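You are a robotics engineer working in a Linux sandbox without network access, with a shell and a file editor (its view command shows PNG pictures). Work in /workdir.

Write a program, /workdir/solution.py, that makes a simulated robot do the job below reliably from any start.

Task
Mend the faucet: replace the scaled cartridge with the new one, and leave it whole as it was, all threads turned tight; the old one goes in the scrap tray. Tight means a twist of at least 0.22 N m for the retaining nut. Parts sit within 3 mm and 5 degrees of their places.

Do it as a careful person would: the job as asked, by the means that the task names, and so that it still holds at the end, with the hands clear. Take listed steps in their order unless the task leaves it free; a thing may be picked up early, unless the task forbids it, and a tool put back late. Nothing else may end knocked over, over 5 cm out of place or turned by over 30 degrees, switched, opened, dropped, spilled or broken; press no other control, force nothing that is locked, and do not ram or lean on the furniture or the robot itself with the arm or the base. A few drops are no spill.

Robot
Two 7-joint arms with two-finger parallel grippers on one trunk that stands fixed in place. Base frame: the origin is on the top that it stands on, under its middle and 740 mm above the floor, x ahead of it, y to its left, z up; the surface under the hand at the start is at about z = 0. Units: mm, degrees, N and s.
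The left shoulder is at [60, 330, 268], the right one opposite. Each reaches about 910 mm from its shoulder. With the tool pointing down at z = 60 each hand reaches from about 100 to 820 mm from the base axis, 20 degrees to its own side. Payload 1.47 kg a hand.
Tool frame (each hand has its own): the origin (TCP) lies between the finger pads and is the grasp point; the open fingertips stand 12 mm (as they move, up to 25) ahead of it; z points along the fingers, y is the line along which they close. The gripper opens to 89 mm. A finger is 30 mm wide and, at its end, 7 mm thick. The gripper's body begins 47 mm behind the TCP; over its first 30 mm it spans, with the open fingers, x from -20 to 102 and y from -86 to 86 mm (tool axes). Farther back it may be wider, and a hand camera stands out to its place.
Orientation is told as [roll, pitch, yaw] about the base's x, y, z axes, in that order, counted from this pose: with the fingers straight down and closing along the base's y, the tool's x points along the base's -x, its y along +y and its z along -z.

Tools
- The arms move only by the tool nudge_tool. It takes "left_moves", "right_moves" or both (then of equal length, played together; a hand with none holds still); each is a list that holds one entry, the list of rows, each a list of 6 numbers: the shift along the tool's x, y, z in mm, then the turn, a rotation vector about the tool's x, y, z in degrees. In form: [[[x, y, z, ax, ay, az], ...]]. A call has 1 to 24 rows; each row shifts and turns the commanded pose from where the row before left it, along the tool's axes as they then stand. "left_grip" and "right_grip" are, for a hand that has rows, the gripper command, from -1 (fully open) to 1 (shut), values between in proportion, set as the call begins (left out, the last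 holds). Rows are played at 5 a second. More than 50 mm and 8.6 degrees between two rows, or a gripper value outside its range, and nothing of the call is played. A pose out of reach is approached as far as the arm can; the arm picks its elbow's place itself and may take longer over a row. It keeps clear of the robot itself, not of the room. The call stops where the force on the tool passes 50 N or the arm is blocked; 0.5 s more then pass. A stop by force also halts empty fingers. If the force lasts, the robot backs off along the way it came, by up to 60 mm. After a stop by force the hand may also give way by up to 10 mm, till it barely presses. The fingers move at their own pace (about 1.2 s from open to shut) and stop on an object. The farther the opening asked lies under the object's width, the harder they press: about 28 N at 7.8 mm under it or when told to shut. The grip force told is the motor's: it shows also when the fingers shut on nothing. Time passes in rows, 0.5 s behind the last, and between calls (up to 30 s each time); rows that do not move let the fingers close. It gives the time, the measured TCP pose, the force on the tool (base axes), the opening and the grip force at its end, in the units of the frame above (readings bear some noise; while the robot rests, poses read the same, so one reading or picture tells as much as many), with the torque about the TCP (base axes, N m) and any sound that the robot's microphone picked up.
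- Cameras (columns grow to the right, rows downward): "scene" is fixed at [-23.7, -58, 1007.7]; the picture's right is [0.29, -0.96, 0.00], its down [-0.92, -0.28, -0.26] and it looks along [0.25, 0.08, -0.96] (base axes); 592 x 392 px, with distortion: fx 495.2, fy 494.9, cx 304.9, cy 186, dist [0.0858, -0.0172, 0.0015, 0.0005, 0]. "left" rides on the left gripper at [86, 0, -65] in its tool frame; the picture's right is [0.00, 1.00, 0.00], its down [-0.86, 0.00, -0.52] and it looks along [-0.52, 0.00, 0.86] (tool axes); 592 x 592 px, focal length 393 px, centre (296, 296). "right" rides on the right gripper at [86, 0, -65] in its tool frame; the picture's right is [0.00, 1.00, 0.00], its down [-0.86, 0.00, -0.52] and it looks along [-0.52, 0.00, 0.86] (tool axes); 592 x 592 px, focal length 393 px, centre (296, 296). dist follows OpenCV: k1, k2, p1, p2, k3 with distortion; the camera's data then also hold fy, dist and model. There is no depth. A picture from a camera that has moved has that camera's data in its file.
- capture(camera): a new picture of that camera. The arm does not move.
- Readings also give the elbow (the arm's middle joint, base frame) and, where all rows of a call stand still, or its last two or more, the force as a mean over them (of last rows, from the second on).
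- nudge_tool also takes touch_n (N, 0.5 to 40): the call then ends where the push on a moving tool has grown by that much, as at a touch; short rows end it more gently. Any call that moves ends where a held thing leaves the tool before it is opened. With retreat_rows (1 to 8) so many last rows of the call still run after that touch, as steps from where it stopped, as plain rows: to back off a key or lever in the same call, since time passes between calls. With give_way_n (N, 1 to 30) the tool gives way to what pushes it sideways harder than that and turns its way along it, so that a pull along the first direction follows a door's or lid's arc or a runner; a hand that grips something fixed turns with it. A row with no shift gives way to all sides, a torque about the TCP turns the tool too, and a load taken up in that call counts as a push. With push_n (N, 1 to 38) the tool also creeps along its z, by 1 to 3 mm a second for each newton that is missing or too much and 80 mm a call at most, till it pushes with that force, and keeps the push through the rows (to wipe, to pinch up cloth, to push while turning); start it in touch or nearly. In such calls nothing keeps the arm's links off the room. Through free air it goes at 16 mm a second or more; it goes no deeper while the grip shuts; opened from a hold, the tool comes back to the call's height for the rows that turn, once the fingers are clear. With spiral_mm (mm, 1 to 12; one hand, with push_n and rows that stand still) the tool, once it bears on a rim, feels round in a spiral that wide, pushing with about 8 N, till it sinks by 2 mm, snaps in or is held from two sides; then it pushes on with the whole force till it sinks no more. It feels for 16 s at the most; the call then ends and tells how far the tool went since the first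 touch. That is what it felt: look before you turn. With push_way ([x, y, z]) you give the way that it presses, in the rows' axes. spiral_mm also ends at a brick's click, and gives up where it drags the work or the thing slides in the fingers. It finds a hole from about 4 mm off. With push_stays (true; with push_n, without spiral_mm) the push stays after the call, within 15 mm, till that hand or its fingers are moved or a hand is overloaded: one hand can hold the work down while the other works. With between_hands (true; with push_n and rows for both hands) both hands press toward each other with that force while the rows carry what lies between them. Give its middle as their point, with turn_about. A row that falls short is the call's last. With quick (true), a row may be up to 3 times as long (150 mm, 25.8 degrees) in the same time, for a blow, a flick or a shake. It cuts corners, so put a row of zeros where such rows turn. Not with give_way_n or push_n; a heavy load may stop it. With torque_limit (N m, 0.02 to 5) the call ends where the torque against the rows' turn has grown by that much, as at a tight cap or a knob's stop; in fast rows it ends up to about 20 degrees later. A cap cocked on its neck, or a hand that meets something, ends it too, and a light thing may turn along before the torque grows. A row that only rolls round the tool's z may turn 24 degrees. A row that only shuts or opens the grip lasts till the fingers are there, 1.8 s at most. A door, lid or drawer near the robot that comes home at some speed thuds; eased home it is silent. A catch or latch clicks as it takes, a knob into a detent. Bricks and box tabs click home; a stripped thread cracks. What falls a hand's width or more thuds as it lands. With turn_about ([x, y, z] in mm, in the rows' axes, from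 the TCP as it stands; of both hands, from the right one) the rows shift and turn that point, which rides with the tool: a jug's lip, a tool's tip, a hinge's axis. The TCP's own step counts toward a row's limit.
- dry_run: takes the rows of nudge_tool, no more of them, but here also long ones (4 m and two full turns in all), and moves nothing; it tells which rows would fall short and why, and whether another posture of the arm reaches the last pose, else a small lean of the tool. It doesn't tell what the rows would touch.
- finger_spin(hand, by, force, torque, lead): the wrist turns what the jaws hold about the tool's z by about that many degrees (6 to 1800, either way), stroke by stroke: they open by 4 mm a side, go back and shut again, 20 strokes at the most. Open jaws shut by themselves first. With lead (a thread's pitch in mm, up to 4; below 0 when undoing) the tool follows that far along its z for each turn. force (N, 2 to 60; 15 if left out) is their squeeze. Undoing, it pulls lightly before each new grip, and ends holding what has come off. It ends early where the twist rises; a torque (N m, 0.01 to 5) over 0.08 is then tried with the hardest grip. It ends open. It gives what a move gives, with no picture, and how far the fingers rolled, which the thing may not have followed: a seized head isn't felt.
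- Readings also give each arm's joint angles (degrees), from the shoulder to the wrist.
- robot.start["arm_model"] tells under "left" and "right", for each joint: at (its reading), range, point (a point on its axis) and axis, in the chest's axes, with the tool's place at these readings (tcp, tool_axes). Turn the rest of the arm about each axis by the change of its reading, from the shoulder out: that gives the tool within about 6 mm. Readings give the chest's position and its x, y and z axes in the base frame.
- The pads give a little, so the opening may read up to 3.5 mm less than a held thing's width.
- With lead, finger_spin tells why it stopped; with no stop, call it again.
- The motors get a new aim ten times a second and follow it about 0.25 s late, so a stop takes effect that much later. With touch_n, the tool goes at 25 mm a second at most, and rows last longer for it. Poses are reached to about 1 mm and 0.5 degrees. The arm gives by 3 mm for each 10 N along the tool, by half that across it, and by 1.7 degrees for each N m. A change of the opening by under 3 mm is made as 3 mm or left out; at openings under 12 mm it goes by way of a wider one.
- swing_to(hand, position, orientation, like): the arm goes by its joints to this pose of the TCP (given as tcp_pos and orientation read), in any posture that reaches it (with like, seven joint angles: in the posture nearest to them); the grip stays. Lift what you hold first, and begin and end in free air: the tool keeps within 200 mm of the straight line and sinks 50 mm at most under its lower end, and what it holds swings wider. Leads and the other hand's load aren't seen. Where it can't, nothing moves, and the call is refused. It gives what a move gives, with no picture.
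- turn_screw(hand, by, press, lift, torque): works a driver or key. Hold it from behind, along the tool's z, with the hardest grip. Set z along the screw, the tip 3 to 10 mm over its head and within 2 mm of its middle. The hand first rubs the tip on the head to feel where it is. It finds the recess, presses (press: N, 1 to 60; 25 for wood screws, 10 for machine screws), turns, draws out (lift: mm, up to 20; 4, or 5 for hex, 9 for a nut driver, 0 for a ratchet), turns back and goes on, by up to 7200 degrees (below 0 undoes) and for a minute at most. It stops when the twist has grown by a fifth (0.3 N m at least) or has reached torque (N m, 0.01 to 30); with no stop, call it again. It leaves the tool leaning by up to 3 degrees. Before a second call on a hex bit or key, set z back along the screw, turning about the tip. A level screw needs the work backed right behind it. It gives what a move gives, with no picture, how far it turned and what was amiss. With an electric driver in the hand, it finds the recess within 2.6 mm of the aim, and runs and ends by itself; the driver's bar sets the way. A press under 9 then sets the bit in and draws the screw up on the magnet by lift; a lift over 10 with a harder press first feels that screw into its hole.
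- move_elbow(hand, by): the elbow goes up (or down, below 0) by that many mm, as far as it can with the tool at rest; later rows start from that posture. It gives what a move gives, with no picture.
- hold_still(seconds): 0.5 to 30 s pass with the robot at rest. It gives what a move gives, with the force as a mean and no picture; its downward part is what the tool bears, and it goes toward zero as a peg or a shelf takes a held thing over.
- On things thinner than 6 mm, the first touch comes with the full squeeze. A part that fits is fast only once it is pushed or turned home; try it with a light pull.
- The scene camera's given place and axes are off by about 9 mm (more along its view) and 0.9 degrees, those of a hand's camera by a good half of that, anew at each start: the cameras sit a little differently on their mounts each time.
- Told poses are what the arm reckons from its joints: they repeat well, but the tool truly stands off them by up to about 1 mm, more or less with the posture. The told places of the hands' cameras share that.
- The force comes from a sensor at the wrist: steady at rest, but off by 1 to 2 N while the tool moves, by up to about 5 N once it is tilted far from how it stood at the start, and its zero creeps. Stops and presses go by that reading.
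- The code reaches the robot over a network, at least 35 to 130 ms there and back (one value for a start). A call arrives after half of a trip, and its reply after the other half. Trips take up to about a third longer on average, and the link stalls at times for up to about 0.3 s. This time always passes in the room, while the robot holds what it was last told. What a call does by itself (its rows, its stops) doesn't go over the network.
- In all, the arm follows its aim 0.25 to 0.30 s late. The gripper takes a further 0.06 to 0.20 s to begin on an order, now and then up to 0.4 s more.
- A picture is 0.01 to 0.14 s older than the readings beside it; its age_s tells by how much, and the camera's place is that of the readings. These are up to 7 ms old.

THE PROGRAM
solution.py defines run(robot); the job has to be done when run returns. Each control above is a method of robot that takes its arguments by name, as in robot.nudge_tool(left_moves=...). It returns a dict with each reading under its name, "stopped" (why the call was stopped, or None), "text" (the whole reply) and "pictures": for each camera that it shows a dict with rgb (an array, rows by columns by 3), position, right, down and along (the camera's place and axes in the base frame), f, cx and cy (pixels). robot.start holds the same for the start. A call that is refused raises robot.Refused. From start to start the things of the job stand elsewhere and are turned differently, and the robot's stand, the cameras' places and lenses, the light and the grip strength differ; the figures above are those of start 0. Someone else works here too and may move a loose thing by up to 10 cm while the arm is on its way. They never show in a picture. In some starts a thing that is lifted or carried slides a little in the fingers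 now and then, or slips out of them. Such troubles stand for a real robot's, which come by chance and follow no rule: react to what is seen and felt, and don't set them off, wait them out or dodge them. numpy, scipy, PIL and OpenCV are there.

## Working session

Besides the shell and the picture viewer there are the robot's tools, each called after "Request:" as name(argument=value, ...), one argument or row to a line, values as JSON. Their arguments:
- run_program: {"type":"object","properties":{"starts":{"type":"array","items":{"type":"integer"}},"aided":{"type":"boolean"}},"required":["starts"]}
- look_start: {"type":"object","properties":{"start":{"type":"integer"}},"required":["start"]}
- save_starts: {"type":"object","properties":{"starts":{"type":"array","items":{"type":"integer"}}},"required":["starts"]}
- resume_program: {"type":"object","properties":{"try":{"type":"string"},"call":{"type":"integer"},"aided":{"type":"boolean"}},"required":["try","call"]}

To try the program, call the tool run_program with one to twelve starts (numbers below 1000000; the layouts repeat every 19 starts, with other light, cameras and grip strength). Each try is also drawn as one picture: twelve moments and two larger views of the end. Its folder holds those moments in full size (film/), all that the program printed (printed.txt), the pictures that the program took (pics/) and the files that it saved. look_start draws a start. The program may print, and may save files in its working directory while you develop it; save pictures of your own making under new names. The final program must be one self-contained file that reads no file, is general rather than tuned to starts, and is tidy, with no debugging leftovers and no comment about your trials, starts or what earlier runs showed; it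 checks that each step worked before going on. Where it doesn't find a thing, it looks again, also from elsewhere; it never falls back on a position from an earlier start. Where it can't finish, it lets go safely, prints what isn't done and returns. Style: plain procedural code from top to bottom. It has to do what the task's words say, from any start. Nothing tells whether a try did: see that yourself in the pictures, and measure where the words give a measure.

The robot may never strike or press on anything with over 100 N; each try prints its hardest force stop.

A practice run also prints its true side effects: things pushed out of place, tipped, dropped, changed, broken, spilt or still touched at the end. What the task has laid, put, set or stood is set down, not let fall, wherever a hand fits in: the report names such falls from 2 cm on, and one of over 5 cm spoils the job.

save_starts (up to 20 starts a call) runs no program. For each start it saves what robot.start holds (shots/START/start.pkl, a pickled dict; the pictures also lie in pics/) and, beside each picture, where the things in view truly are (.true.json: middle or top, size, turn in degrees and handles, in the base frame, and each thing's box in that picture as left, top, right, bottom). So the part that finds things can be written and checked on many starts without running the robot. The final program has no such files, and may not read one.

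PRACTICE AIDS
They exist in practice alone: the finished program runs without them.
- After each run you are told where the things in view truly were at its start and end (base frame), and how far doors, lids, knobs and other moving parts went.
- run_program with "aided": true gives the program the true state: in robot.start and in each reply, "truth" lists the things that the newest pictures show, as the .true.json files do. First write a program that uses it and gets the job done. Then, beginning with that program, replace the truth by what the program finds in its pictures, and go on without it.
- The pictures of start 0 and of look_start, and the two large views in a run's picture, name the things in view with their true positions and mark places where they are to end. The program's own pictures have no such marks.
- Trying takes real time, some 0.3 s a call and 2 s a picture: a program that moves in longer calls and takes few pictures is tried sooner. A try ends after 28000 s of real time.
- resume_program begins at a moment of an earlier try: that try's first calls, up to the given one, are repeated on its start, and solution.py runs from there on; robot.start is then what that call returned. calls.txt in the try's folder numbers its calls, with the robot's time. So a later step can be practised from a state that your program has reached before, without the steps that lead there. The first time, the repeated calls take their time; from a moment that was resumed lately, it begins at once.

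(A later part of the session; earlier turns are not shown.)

View /tmp/m.png

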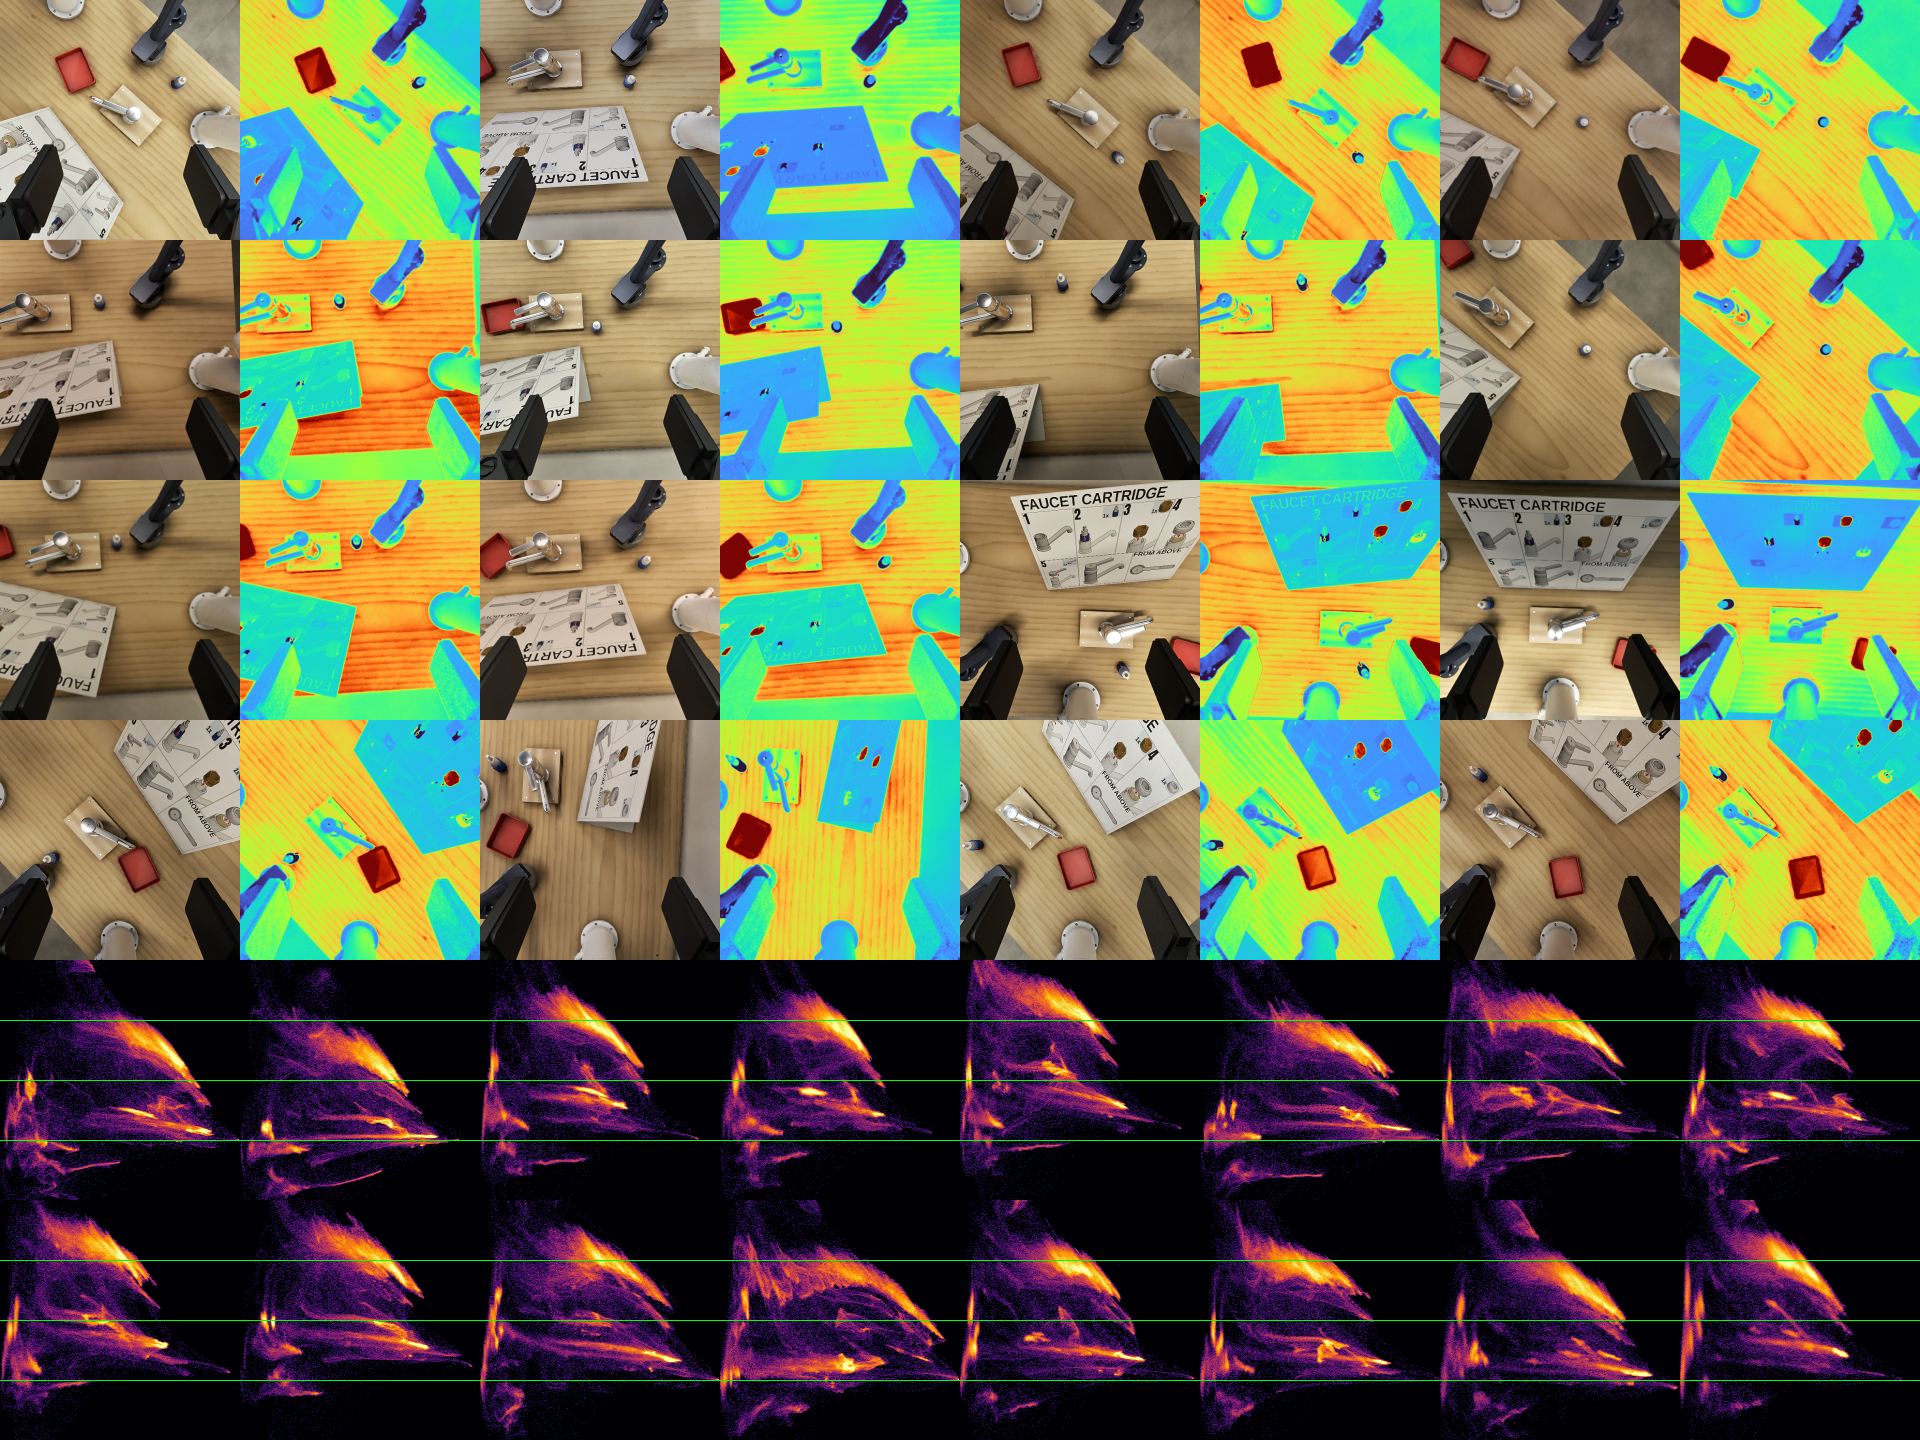

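```bash
cd /workdir; ls; cat src/m0.py; cat dev/dbg.py; cat dev/e13.py
```

```text
dev
pics
runs
shots
solution.py
src
start0
import cv2
import numpy as np
from scipy.spatial.transform import Rotation

STILL = [0.0] * 6
robot = None
reading = {}
aim = {}
shoulder = {}


class Trouble(Exception):
    pass


def wrap(angle, period=360.0):
    return (angle + period / 2) % period - period / 2


def unit(angle):
    return np.array([np.cos(np.radians(angle)), np.sin(np.radians(angle))])


def bearing(vector):
    return float(np.degrees(np.arctan2(vector[1], vector[0])))


def tool_axes(heading, tilt=0.0):
    return (Rotation.from_euler('z', heading, degrees=True).as_matrix() @ np.diag([1.0, -1.0, -1.0])
            @ Rotation.from_euler('y', tilt, degrees=True).as_matrix())


def angles_of(axes):
    heading = bearing(axes[:, 1]) + 90
    return heading, float(np.degrees(np.arctan2(axes[:2, 2] @ unit(heading), -axes[2, 2])))


def measured(hand):
    turn = Rotation.from_euler('xyz', reading[hand + '_orientation'], degrees=True).as_matrix()
    return np.array(reading[hand + '_tcp_pos'], float), turn @ np.diag([-1.0, 1.0, -1.0])


def roll(hand, place, heading):
    return wrap(heading - bearing(np.asarray(place)[:2] - shoulder[hand]))


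def rows_through(start, poses):
    rows = []
    for (p0, a0), (p1, a1) in zip([start] + poses, poses):
        turn = Rotation.from_matrix(a0.T @ a1).as_rotvec(degrees=True)
        rows.append([float(v) for v in np.r_[a0.T @ (p1 - p0), turn]])
    return rows


def path(hand, start, stops, step=40.0, turn=7.0):
    poses = []
    p0, (heading, tilt0) = start[0], angles_of(start[1])
    roll0 = roll(hand, p0, heading)
    for p1, heading, tilt1 in stops:
        p1 = np.asarray(p1, float)
        roll1 = roll(hand, p1, heading)
        swing = abs(wrap(bearing(p1[:2] - shoulder[hand]) - bearing(p0[:2] - shoulder[hand])))
        spin = abs(roll1 - roll0) + swing
        count = int(np.ceil(max(1, np.linalg.norm(p1 - p0) / step, np.hypot(spin, tilt1 - tilt0) / turn)))
        for t in np.arange(1, count + 1) / count:
            p = p0 + t * (p1 - p0)
            poses.append((p, tool_axes(bearing(p[:2] - shoulder[hand]) + roll0 + t * (roll1 - roll0),
                                       tilt0 + t * (tilt1 - tilt0))))
        p0, roll0, tilt0 = p1, roll1, tilt1
    return poses


def play(hand, poses, opening=None, **options):
    if opening is not None:
        options[hand + '_grip'] = float(np.clip(1 - 2 * opening / 88.8, -1, 1))
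    for i in range(0, len(poses), 24):
        part = poses[i:i + 24]
        reading.update(robot.nudge_tool(**{hand + '_moves': [rows_through(aim[hand], part)]}, **options))
        if reading['stopped']:
            aim[hand] = measured(hand)
            return False
        aim[hand] = part[-1]
    return True

def begin(the_robot):
    global robot
    robot = the_robot
    reading.update(robot.start)
    for hand in ('left', 'right'):
        aim[hand] = measured(hand)
        shoulder[hand] = np.array(robot.start['arm_model'][hand]['point'][0][:2])

import pickle
def show(h, tag=''):
    r = reading
    print(tag, h, 't', r['time'], 'p', r[h+'_tcp_pos'], 'err', np.round(measured(h)[0]-aim[h][0],1), 'o', r[h+'_orientation'], 'F', r[h+'_force'], 'T', r[h+'_ft_torque'], 'w', r[h+'_grip_width'], 'q', np.round(r[h+'_joint angles']).astype(int).tolist(), 'elb', np.round(r[h+'_elbow']), flush=True)
    for l in r['text'].split('\n'):
        if not l.startswith(('time','left_','right_','chest','left joints','right joints')): print('   >>',l)
N=[0]
def snap(cam, name=''):
    r = robot.capture(camera=cam)
    pic = r['pictures'][cam]
    N[0]+=1
    pickle.dump(dict(pic=pic, hand=cam, r={k: v for k, v in reading.items() if k not in ('pictures','truth')}, truth=r.get('truth')), open(f'p{N[0]:02d}_{name}.pkl', 'wb'))
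    cv2.imwrite(f'p{N[0]:02d}_{name}.png', pic['rgb'][:, :, ::-1])
    return r
def run(r):
    begin(r)
    az={};T={}
    for h in ('left','right'):
        az[h]=bearing(aim[h][0][:2]-shoulder[h])
    def park(h):
        p=np.r_[shoulder[h]+260*unit(az[h]),600]
        q=np.clip(roll(h,aim[h][0],angles_of(aim[h][1])[0]),-90,90)
        play(h,path(h,aim[h],[(np.r_[aim[h][0][:2],max(400,aim[h][0][2])],angles_of(aim[h][1])[0],angles_of(aim[h][1])[1]),(p,az[h]+q,0)],45,8.4)); show(h,'park')
    park('right')
    for h in ('left','right'):
        s=1 if h=='left' else -1
        v=np.array([260,s*110,450.])
        q0=np.sign(roll(h,aim[h][0],angles_of(aim[h][1])[0]))
        play(h,path(h,aim[h],[(np.r_[aim[h][0][:2],max(400,aim[h][0][2])],angles_of(aim[h][1])[0],0)],45,8.4))
        for q in (90*q0,0,-90*q0):
            play(h,path(h,aim[h],[(v,bearing(v[:2]-shoulder[h])+q,31)],45,8.4)); show(h,'view')
            for o in snap(h,'v')['truth']: T[o['name']]=o
        park(h)
    F=np.array(T['dome cover']['centre'][:2]); h='left' if F[1]>0 else 'right'
    a=bearing(F-shoulder[h]); q0=np.sign(roll(h,aim[h][0],angles_of(aim[h][1])[0]))
    play(h,path(h,aim[h],[(np.r_[F,380],a+100*q0,0)],45,8.4))
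    for q in (100,33,-33,-100):
        play(h,path(h,aim[h],[(np.r_[F,190],a+q*q0,0)]*2,45,8.4)); show(h,'cal'); snap(h,'c')
```

```bash
cd /workdir; cat dev/crop.py dev/mont.py dev/topview.py; ls runs runs/019_start1 shots/0 shots/0/pics; cat shots/0/pics/000_scene.true.json
```

```text
import pickle, numpy as np, cv2
def proj(p,P):
    P=np.asarray(P,float)-p['position']; z=P@np.array(p['along'])
    return np.stack([p['f']*(P@np.array(p['right']))/z+p['cx'],p['f']*(P@np.array(p['down']))/z+p['cy']],-1),z
def crop(p,P,half=40,size=480):
    (u,v),z=proj(p,P); k=p['f']/z*half
    M=np.array([[2*k/size,0,u-k],[0,2*k/size,v-k]])
    return cv2.warpAffine(p['rgb'][:,:,::-1],M,(size,size),flags=cv2.WARP_INVERSE_MAP|cv2.INTER_CUBIC),M
def grid(ims,cols,out):
    ims=list(ims)
    while len(ims)%cols: ims.append(ims[0]*0)
    cv2.imwrite(out,np.vstack([np.hstack(ims[i:i+cols]) for i in range(0,len(ims),cols)]))
import sys, cv2, numpy as np
# usage: mont.py out cols size files...
out, cols, size = sys.argv[1], int(sys.argv[2]), int(sys.argv[3])
ims=[]
for f in sys.argv[4:]:
    i=cv2.imread(f)
    s=size/max(i.shape[:2]); i=cv2.resize(i,None,fx=s,fy=s,interpolation=cv2.INTER_AREA if s<1 else cv2.INTER_CUBIC)
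    c=np.zeros((size,size,3),np.uint8); c[:i.shape[0],:i.shape[1]]=i[:size,:size]
    cv2.putText(c,'/'.join(f.split('/')[-2:])[-30:],(5,16),0,.5,(0,0,255),1); ims.append(c)
while len(ims)%cols: ims.append(np.zeros_like(ims[0]))
cv2.imwrite(out,np.vstack([np.hstack(ims[i:i+cols]) for i in range(0,len(ims),cols)]))
import pickle, numpy as np, cv2, json, sys
ims=[]
for s in map(int,sys.argv[2:]):
    st=pickle.load(open(f'shots/{s}/start.pkl','rb'))
    p=st['pictures']['scene']
    print(s, st['left_tcp_pos'], st['left_joint angles'], st['right_tcp_pos'], st['right_joint angles'], np.round(p['position']), [ (k,st['pictures'][k]['f'], st['pictures'][k].get('dist')) for k in ('left','right')])
    xs=np.arange(900,-500,-3.0); ys=np.arange(900,-900,-3.0)
    X,Y=np.meshgrid(xs,ys,indexing='ij')
    P=np.stack([X,Y,0*X],-1)-np.array(p['position'])
    z=P@np.array(p['along']); u=P@np.array(p['right'])/z; v=P@np.array(p['down'])/z
    k=p.get('dist',[0]*5)
    r2=u*u+v*v; g=1+k[0]*r2+k[1]*r2*r2
    U=p['f']*u*g+p['cx']; V=p.get('fy',p['f'])*v*g+p['cy']
    U[(z<0)|(r2>1)]=-1
    im=cv2.remap(p['rgb'][:,:,::-1],U.astype('f4'),V.astype('f4'),1)
    im=np.clip(im*(150/np.percentile(im[im>0],70)),0,255).astype('u1')
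    f=lambda x,y:(int((900-y)/3),int((900-x)/3))
    for g in range(-400,901,200): cv2.line(im,f(g,900),f(g,-900),(255,255,0),1)
    for g in range(-800,901,200): cv2.line(im,f(-500,g),f(900,g),(255,255,0),1)
    for c in ((0,0),(60,330),(60,-330)): cv2.circle(im,f(*c),20,(0,255,0),2)
    for h in('left','right'): cv2.circle(im,f(*st[h+'_tcp_pos'][:2]),6,(255,0,255),-1)
    cv2.putText(im,str(s),(5,25),0,1,(0,0,255),2)
    ims.append(im)
while len(ims)%3: ims.append(ims[0]*0)
cv2.imwrite(sys.argv[1],np.vstack([np.hstack(ims[i:i+3]) for i in range(0,len(ims),3)]))
runs:
002_start0
003_start0
004_start0
005_start0
006_start0
007_start0
008_start0
009_start0
010_start0
011_start0
012_start0
013_start0
014_start0
015_start0
017_start18
018_start10
018_start15
018_start18
018_start2
019_start1
019_start11
019_start12
019_start13
019_start14
019_start17
019_start21
019_start3
019_start4
019_start5
019_start7
019_start8

runs/019_start1:
calls.txt
film
film.png
p01_v.pkl
p01_v.png
p02_v.pkl
p02_v.png
p03_v.pkl
p03_v.png
p04_v.pkl
p04_v.png
p05_v.pkl
p05_v.png
p06_v.pkl
p06_v.png
p07_c.pkl
p07_c.png
p08_c.pkl
p08_c.png
p09_c.pkl
p09_c.png
p10_c.pkl
p10_c.png
pics
printed.txt
solution.py

shots/0:
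pics
start.pkl

shots/0/pics:
000_left.json
000_left.png
000_left.true.json
000_right.json
000_right.png
000_right.true.json
000_scene.json
000_scene.png
000_scene.true.json
{"time_s": 0.0, "things": [{"name": "cartridge", "centre": [229.0, 243.0, 37.0], "size": [38.0, 35.0, 74.0], "yaw": -45.0, "tilt": 0, "foot_top_z": [0.0, 74.0], "box": [196, 147, 217, 168]}, {"name": "dome cover", "centre": [203.0, 0.0, 97.0], "size": [45.0, 45.0, 18.0], "yaw": -70.0, "tilt": 0, "foot_top_z": [88.0, 106.0], "box": [301, 189, 326, 205]}, {"name": "faucet lever", "centre": [214.0, -32.0, 119.0], "size": [109.0, 42.0, 24.0], "yaw": -70.0, "tilt": 0, "foot_top_z": [107.0, 131.0], "box": [302, 178, 361, 202]}, {"name": "faucet scrap", "top": [253.0, -255.0, 4.0], "size": [124.0, 94.0], "yaw": -70.0}, {"name": "leaflet", "centre": [531.0, 85.0, 133.0], "size": [420.0, 193.0, 265.0], "yaw": -87.0, "tilt": 0, "foot_top_z": [0.0, 265.0], "box": [216, -22, 449, 117]}, {"name": "scrap tray", "centre": [253.0, -255.0, 13.0], "size": [130.0, 100.0, 25.0], "yaw": -70.0, "tilt": 0, "foot_top_z": [0.0, 25.0], "box": [404, 189, 476, 242]}]}
```

```bash
cd /workdir; python3 dev/mont.py /tmp/m1.png 4 480 runs/019_start1/p0*.png runs/019_start1/p10_c.png start0/pics/000_scene.png runs/018_start18/p01*.png; ls runs/002_start0 runs/003_start0 runs/005_start0 runs/007_start0 runs/009_start0 runs/013_start0; cat runs/019_start1/printed.txt | cut -c1-260 | head -30
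```

```text
runs/002_start0:
a0.pkl
a0.png
a1.pkl
a1.png
a10.pkl
a10.png
a11.pkl
a11.png
a2.pkl
a2.png
a3.pkl
a3.png
a4.pkl
a4.png
a5.pkl
a5.png
a6.pkl
a6.png
a7.pkl
a7.png
a8.pkl
a8.png
a9.pkl
a9.png
calls.txt
film
film.png
pics
printed.txt
s.pkl
s.png
solution.py

runs/003_start0:
a0.pkl
a0.png
a1.pkl
a1.png
a2.pkl
a2.png
a3.pkl
a3.png
a4.pkl
a4.png
b0.pkl
b0.png
b1.pkl
b1.png
b2.pkl
b2.png
calls.txt
film
film.png
pics
printed.txt
solution.py

runs/005_start0:
a0.pkl
a0.png
b0.pkl
b0.png
b1.pkl
b1.png
b2.pkl
b2.png
b3.pkl
b3.png
calls.txt
film
film.png
pics
printed.txt
solution.py

runs/007_start0:
a0.pkl
a0.png
a1.pkl
a1.png
a2.pkl
a2.png
a3.pkl
a3.png
a4.pkl
a4.png
a5.pkl
a5.png
b0.pkl
b0.png
b1.pkl
b1.png
b2.pkl
b2.png
b3.pkl
b3.png
calls.txt
film
film.png
pics
printed.txt
solution.py

runs/009_start0:
a0.pkl
a0.png
a1.pkl
a1.png
a2.pkl
a2.png
a3.pkl
a3.png
b0.pkl
b0.png
b1.pkl
b1.png
b2.pkl
b2.png
b3.pkl
b3.png
b4.pkl
b4.png
calls.txt
film
film.png
pics
printed.txt
solution.py

runs/013_start0:
a0.pkl
a0.png
a1.pkl
a1.png
a2.pkl
a2.png
a3.pkl
a3.png
a4.pkl
a4.png
calls.txt
film
film.png
pics
printed.txt
solution.py
park right t 2.4 p [255.8, -159.0, 599.5] err [ 0.2 -0.2 -0.5] o [0.1, -0.1, -48.7] F [0.1, 0.0, 0.2] T [0.0, 0.02, -0.01] w 88.8 q [30, -15, 7, 65, 2, 130, -93] elb [  33. -338.  564.]
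view left t 6.3 p [259.7, 109.8, 450.1] err [-0.3 -0.2  0.1] o [0.0, 30.9, 42.2] F [0.0, 0.1, -0.1] T [-0.04, 0.02, 0.0] w 88.8 q [60, -30, -24, 110, 19, 102, -95] elb [ 25. 432. 545.]
view left t 9.3 p [259.7, 109.8, 449.9] err [-0.3 -0.2 -0.1] o [0.0, 30.9, 132.4] F [0.2, -0.3, -0.3] T [0.01, 0.03, 0.0] w 88.8 q [22, -58, 11, 133, 18, 74, -17] elb [-148.  405.  467.]
view left t 12.3 p [259.8, 109.8, 450.6] err [-0.2 -0.2  0.6] o [0.0, 31.1, -137.9] F [0.2, -0.2, 0.2] T [0.01, 0.05, 0.02] w 88.8 q [-22, -61, 44, 111, 13, 99, 57] elb [-147.  210.  445.]
park left t 14.2 p [300.0, 230.7, 600.9] err [-0.6 -0.9  0.9] o [0.2, 0.0, -112.3] F [-0.4, -0.6, 0.0] T [0.05, -0.03, 0.0] w 88.8 q [-39, -21, 33, 63, 16, 133, 71] elb [ 28. 268. 557.]
view right t 16.5 p [259.9, -109.7, 450.3] err [-0.1  0.3  0.3] o [-0.2, 31.0, -42.4] F [-0.1, -0.1, 0.3] T [0.0, -0.03, -0.02] w 88.8 q [31, -26, -6, 109, 28, 107, -106] elb [  -8. -376.  554.]
view right t 19.5 p [260.1, -109.7, 449.5] err [ 0.1  0.3 -0.5] o [-0.2, 31.0, -132.3] F [0.1, -0.3, 0.3] T [0.02, 0.03, 0.02] w 88.8 q [1, -62, 18, 132, 33, 82, -31] elb [-177. -319.  448.]
view right t 22.5 p [260.0, -109.4, 449.2] err [ 0.   0.6 -0.8] o [0.2, 31.2, 137.7] F [0.1, 0.5, 0.0] T [-0.06, 0.03, -0.04] w 88.8 q [-37, -73, 41, 110, 24, 105, 43] elb [-134. -140.  391.]
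park right t 24.2 p [255.6, -158.6, 599.9] err [-0.   0.2 -0.1] o [-0.3, 0.4, 131.1] F [0.2, -0.3, 0.1] T [0.07, 0.03, 0.0] w 88.8 q [-48, -30, 38, 62, 28, 138, 56] elb [  11. -227.  543.]
cal left t 28.1 p [202.8, 100.1, 189.8] err [-0.2  0.1 -0.2] o [0.0, 0.1, -138.3] F [-0.3, 0.1, -0.1] T [-0.02, -0.04, -0.01] w 88.8 q [-13, -75, 54, 152, 51, 92, 51] elb [-198.  228.  375.]
cal left t 30.7 p [203.0, 100.0, 190.2] err [0.  0.  0.2] o [0.1, -0.1, 154.5] F [0.1, -0.2, -0.3] T [0.03, 0.03, -0.01] w 88.8 q [-1, -62, 49, 154, 42, 81, -7] elb [-181.  284.  436.]
cal left t 33.3 p [203.4, 99.9, 190.7] err [ 0.4 -0.1  0.7] o [0.2, 0.1, 88.5] F [-0.1, 0.1, -0.2] T [-0.01, 0.0, -0.01] w 88.8 q [12, -51, 40, 155, 32, 72, -62] elb [-144.  341.  484.]
cal left t 35.8 p [202.7, 99.5, 190.2] err [-0.3 -0.5  0.2] o [0.0, 0.0, 21.7] F [0.0, 0.0, -0.3] T [0.0, -0.01, -0.01] w 88.8 q [27, -44, 28, 156, 21, 66, -119] elb [-102.  387.  511.]
```

View /tmp/m1.png

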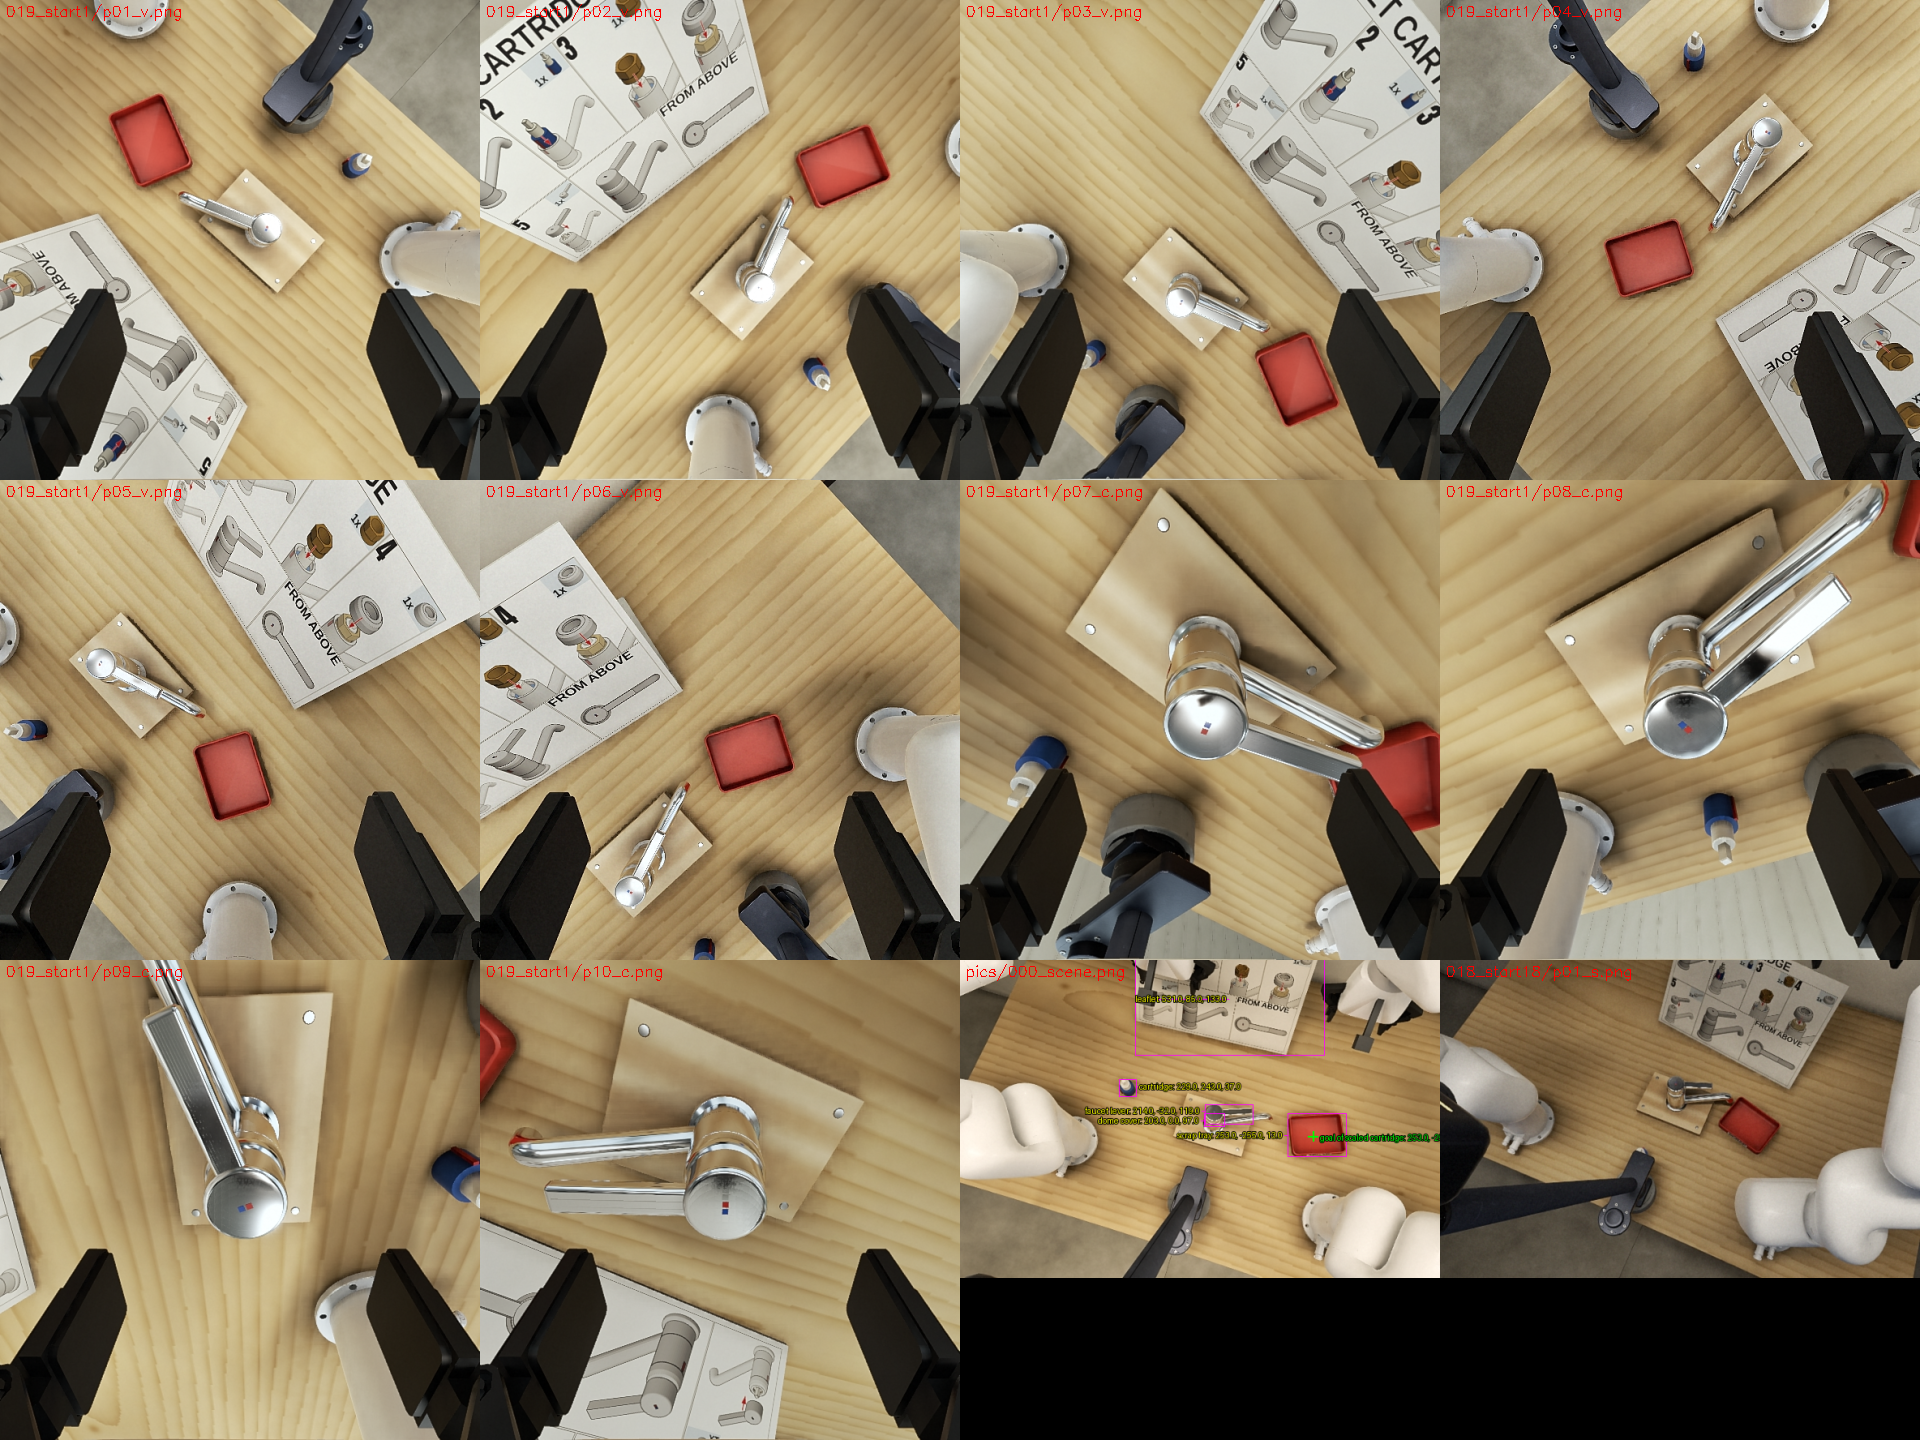

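```bash
cd /workdir; cat > dev/layouts.py <<'E'
import json,glob,pickle,numpy as np
L={}
for s in range(19):
    T={}
    for f in glob.glob(f'shots/{s}/pics/*.true.json'):
        for o in json.load(open(f))['things']: T[o['name']]=o
    L[s]=T
if __name__=='__main__':
  for s,T in L.items():
    g=lambda n:(tuple(int(v) for v in T[n]['centre'][:2]),int(T[n]['yaw'])) if n in T else None
    d=lambda n:[int(np.hypot(T[n]['centre'][0]-60,T[n]['centre'][1]-y)) for y in (330,-330)] if n in T else None
    print(s,'F',g('dome cover'),d('dome cover'),'C',g('cartridge'),d('cartridge'),'T',g('scrap tray'),d('scrap tray'),'L',g('leaflet'))
  m=pickle.load(open('shots/0/start.pkl','rb'))['arm_model']['left']
  for k,v in m.items(): print(k,np.round(v,2).tolist())
E
python3 dev/layouts.py; grep -n -i -E "slip|drop|fall|fell" runs/01[0-5]*/printed.txt | cut -c1-250 | head; cat runs/013_start0/solution.py | tail -60
```

```text
0 F ((203, 0), -70) [359, 359] C ((229, 243), -45) [190, 597] T ((253, -255), -70) [616, 207] L ((531, 85), -87)
1 F ((203, 100), -70) [270, 453] C ((18, 143), 105) [191, 474] T ((216, -139), -115) [494, 246] L ((501, 62), -100)
2 F ((285, 210), -115) [255, 585] C ((202, 329), 22) [142, 674] T None None L ((499, 65), -144)
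3 F ((285, -210), -25) [585, 255] C ((83, -133), -65) [463, 198] T ((372, -443), -9) [833, 331] L ((605, -35), -41)
4 F ((253, -150), -70) [517, 263] C ((147, 125), 109) [222, 463] T ((191, -440), -106) [781, 171] L ((472, -172), -86)
5 F ((203, 100), -70) [270, 453] C ((213, 253), 46) [171, 602] T ((138, -85), -93) [422, 257] L ((505, 179), -101)
6 F ((285, -210), -25) [585, 255] C ((121, -156), 85) [489, 184] T ((355, -416), -39) [802, 307] L ((492, 16), -57)
7 F ((214, -139), -25) [493, 245] C ((96, -53), 73) [384, 279] T ((377, -358), -30) [757, 318] L ((443, -47), -61)
8 F ((214, -139), -25) [493, 245] C ((42, 103), 54) [227, 433] T ((353, -282), -10) [678, 296] L ((363, 20), -42)
9 F ((285, -210), -25) [585, 255] C ((160, -72), 158) [414, 276] T ((387, -368), -51) [770, 329] L ((540, -91), -48)
10 F ((285, -210), -25) [585, 255] C ((235, -342), -104) [694, 175] T ((425, -464), -58) [873, 388] L ((454, -28), -37)
11 F ((214, -139), -25) [493, 245] C ((79, 70), 79) [260, 400] T ((397, -349), -18) [758, 337] L ((367, 31), -44)
12 F ((203, 100), -70) [270, 453] C ((234, 259), 58) [187, 614] T ((222, -186), -121) [540, 216] L ((552, 48), -86)
13 F ((253, -50), -70) [426, 340] C ((186, 151), -98) [218, 497] T ((290, -281), -76) [652, 235] L ((544, -121), -75)
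14 F ((285, -210), -25) [585, 255] C ((134, -95), 156) [431, 246] T ((466, -390), -68) [826, 410] L ((423, -35), -38)
15 F ((214, -139), -25) [493, 245] C ((95, 72), -107) [260, 403] T ((333, -399), -58) [778, 281] L ((379, 9), -45)
16 F ((253, 0), -70) [382, 382] C ((256, 271), -66) [204, 632] T ((261, -284), -77) [646, 206] L ((577, 42), -78)
17 F ((214, -139), -25) [493, 245] C ((162, -2), -174) [347, 343] T ((344, -264), -37) [658, 291] L ((471, -52), -37)
18 F ((253, 0), -70) [382, 382] C ((85, 23), -175) [308, 353] T ((267, -197), -106) [566, 246] L ((537, -70), -99)
at [53.34, -23.71, -16.62, 118.07, -6.66, 84.8, -141.38]
range [[-175.0, 175.0], [-116.0, 118.0], [-175.0, 175.0], [-3.0, 181.0], [-175.0, 175.0], [-95.0, 178.0], [-175.0, 175.0]]
point [[60.0, 330.0, 0.0], [60.0, 330.0, 0.0], [-10.4, 424.5, 268.3], [29.2, 396.6, 288.5], [306.6, 186.1, 334.1], [306.6, 186.1, 334.1], [365.9, 138.7, 237.1]]
axis [[0.0, 0.0, -1.0], [0.8, 0.6, 0.0], [0.24, -0.32, -0.92], [0.61, 0.78, -0.12], [-0.78, 0.62, 0.09], [0.62, 0.78, 0.0], [-0.0, -0.0, 1.0]]
    pickle.dump(dict(pic=pic, r={k: v for k, v in S['r'].items() if k != 'pictures'}, truth=r.get('truth')), open(f'{name}.pkl', 'wb'))
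    cv2.imwrite(f'{name}.png', pic['rgb'][:, :, ::-1])
    return r
def gcmd(w):
    return float(np.clip(1 - 2 * w / 88.8, -1, 1))
Z=[0.0]*6
def grip(robot,h,w):
    return nudge(robot,h,[Z],gcmd(w))
def turn_to(robot,h,yaw,p=None):
    p0,R0=pose(h); y0=rpy_of(R0)[2]
    return move(robot,h,p0 if p is None else p,down(yaw))
def truth(r):
    for o in r.get('truth') or []: print('   ',o)
def truth(r):
    for o in r.get('truth') or []:
        if not any(k in o["name"] for k in ("leaflet","scrap","scaled")): print('   ',o['name'],o['centre'],o['yaw'],o['tilt'],o['foot_top_z'])
def extra(r):
    skip=('time','left_','right_','chest','left joints','right joints')
    for l in r['text'].split('\n'):
        if not l.startswith(skip): print('   >>',l)
def show(h, tag=''):
    r = S['r']
    print(tag, 't', r['time'], 'p', r[h+'_tcp_pos'], 'o', r[h+'_orientation'], 'F', r.get(h+'_mean force',r[h+'_force']), 'T', r[h+'_ft_torque'], 'w', r[h+'_grip_width'], r[h+'_finger_force'], 'q7', r[h+'_joint angles'][6], flush=True)
    extra(r)
def run(robot):
    note(robot.start)
    h='left'
    show(h)
    F=np.array([203.2,0,0.])
    grip(robot,h,60); show(h)
    move(robot,h,F+[0,0,180],down(140),step=20); show(h)
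    D=np.array([351,-60,0.])
    move(robot,h,D+[0,0,180],down(110),grip=gcmd(65)); show(h)
    move(robot,h,D+[0,0,26],down(110),step=20); show(h)
    grip(robot,h,0); show(h,'shut')
    move(robot,h,D+[0,0,170],down(110),step=20); show(h)
    move(robot,h,F+[0,0,170],down(110),step=30); show(h)
    move(robot,h,F+[0,0,150],down(110),step=30); show(h)
    truth(snap(robot,h,'a0'))
    r=nudge(robot,h,[[0,0,2,0,0,0]]*24,touch_n=4); show(h,'touch')
    for i in range(8):
        r=nudge(robot,h,[[0,0,0.7,0,0,0],Z,Z]); show(h,'push')
    truth(snap(robot,h,'a1'))
    r=nudge(robot,h,[[0,0,-2,0,0,0]]*2+[Z,Z]); show(h,'back')
    grip(robot,h,65); show(h)
    move(robot,h,F+[0,0,180],down(110),step=20); show(h)
    truth(snap(robot,h,'a2'))
    L=np.array([330.6,121.5,0.])
    move(robot,h,L+[0,0,180],down(110),grip=gcmd(65)); show(h)
    move(robot,h,L+[0,0,27],down(110),step=20); show(h)
    grip(robot,h,0); show(h,'shut')
    move(robot,h,L+[0,0,180],down(110),step=20); show(h)
    move(robot,h,F+[0,0,180],down(110),step=30); show(h)
    move(robot,h,F+[0,0,155],down(110),step=30); show(h)
    truth(snap(robot,h,'a3'))
    r=nudge(robot,h,[[0,0,2,0,0,0]]*14,touch_n=4); show(h,'touch')
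    for i in range(12):
        r=nudge(robot,h,[[0,0,0.7,0,0,0],Z,Z]); show(h,'push')
        if r['left_mean force'][2]>22: break
    truth(snap(robot,h,'a4'))Traceback (most recent call last):
  File "/workdir/dev/layouts.py", line 14, in <module>
    for k,v in m.items(): print(k,np.round(v,2).tolist())
                                  ~~~~~~~~^^^^^
    return _wrapfunc(a, 'round', decimals=decimals, out=out)
    return _wrapit(obj, method, *args, **kwds)
    result = getattr(arr, method)(*args, **kwds)
numpy._core._exceptions._UFuncOutputCastingError: Cannot cast ufunc 'multiply' output from dtype('float64') to dtype('bool') with casting rule 'same_kind'
```

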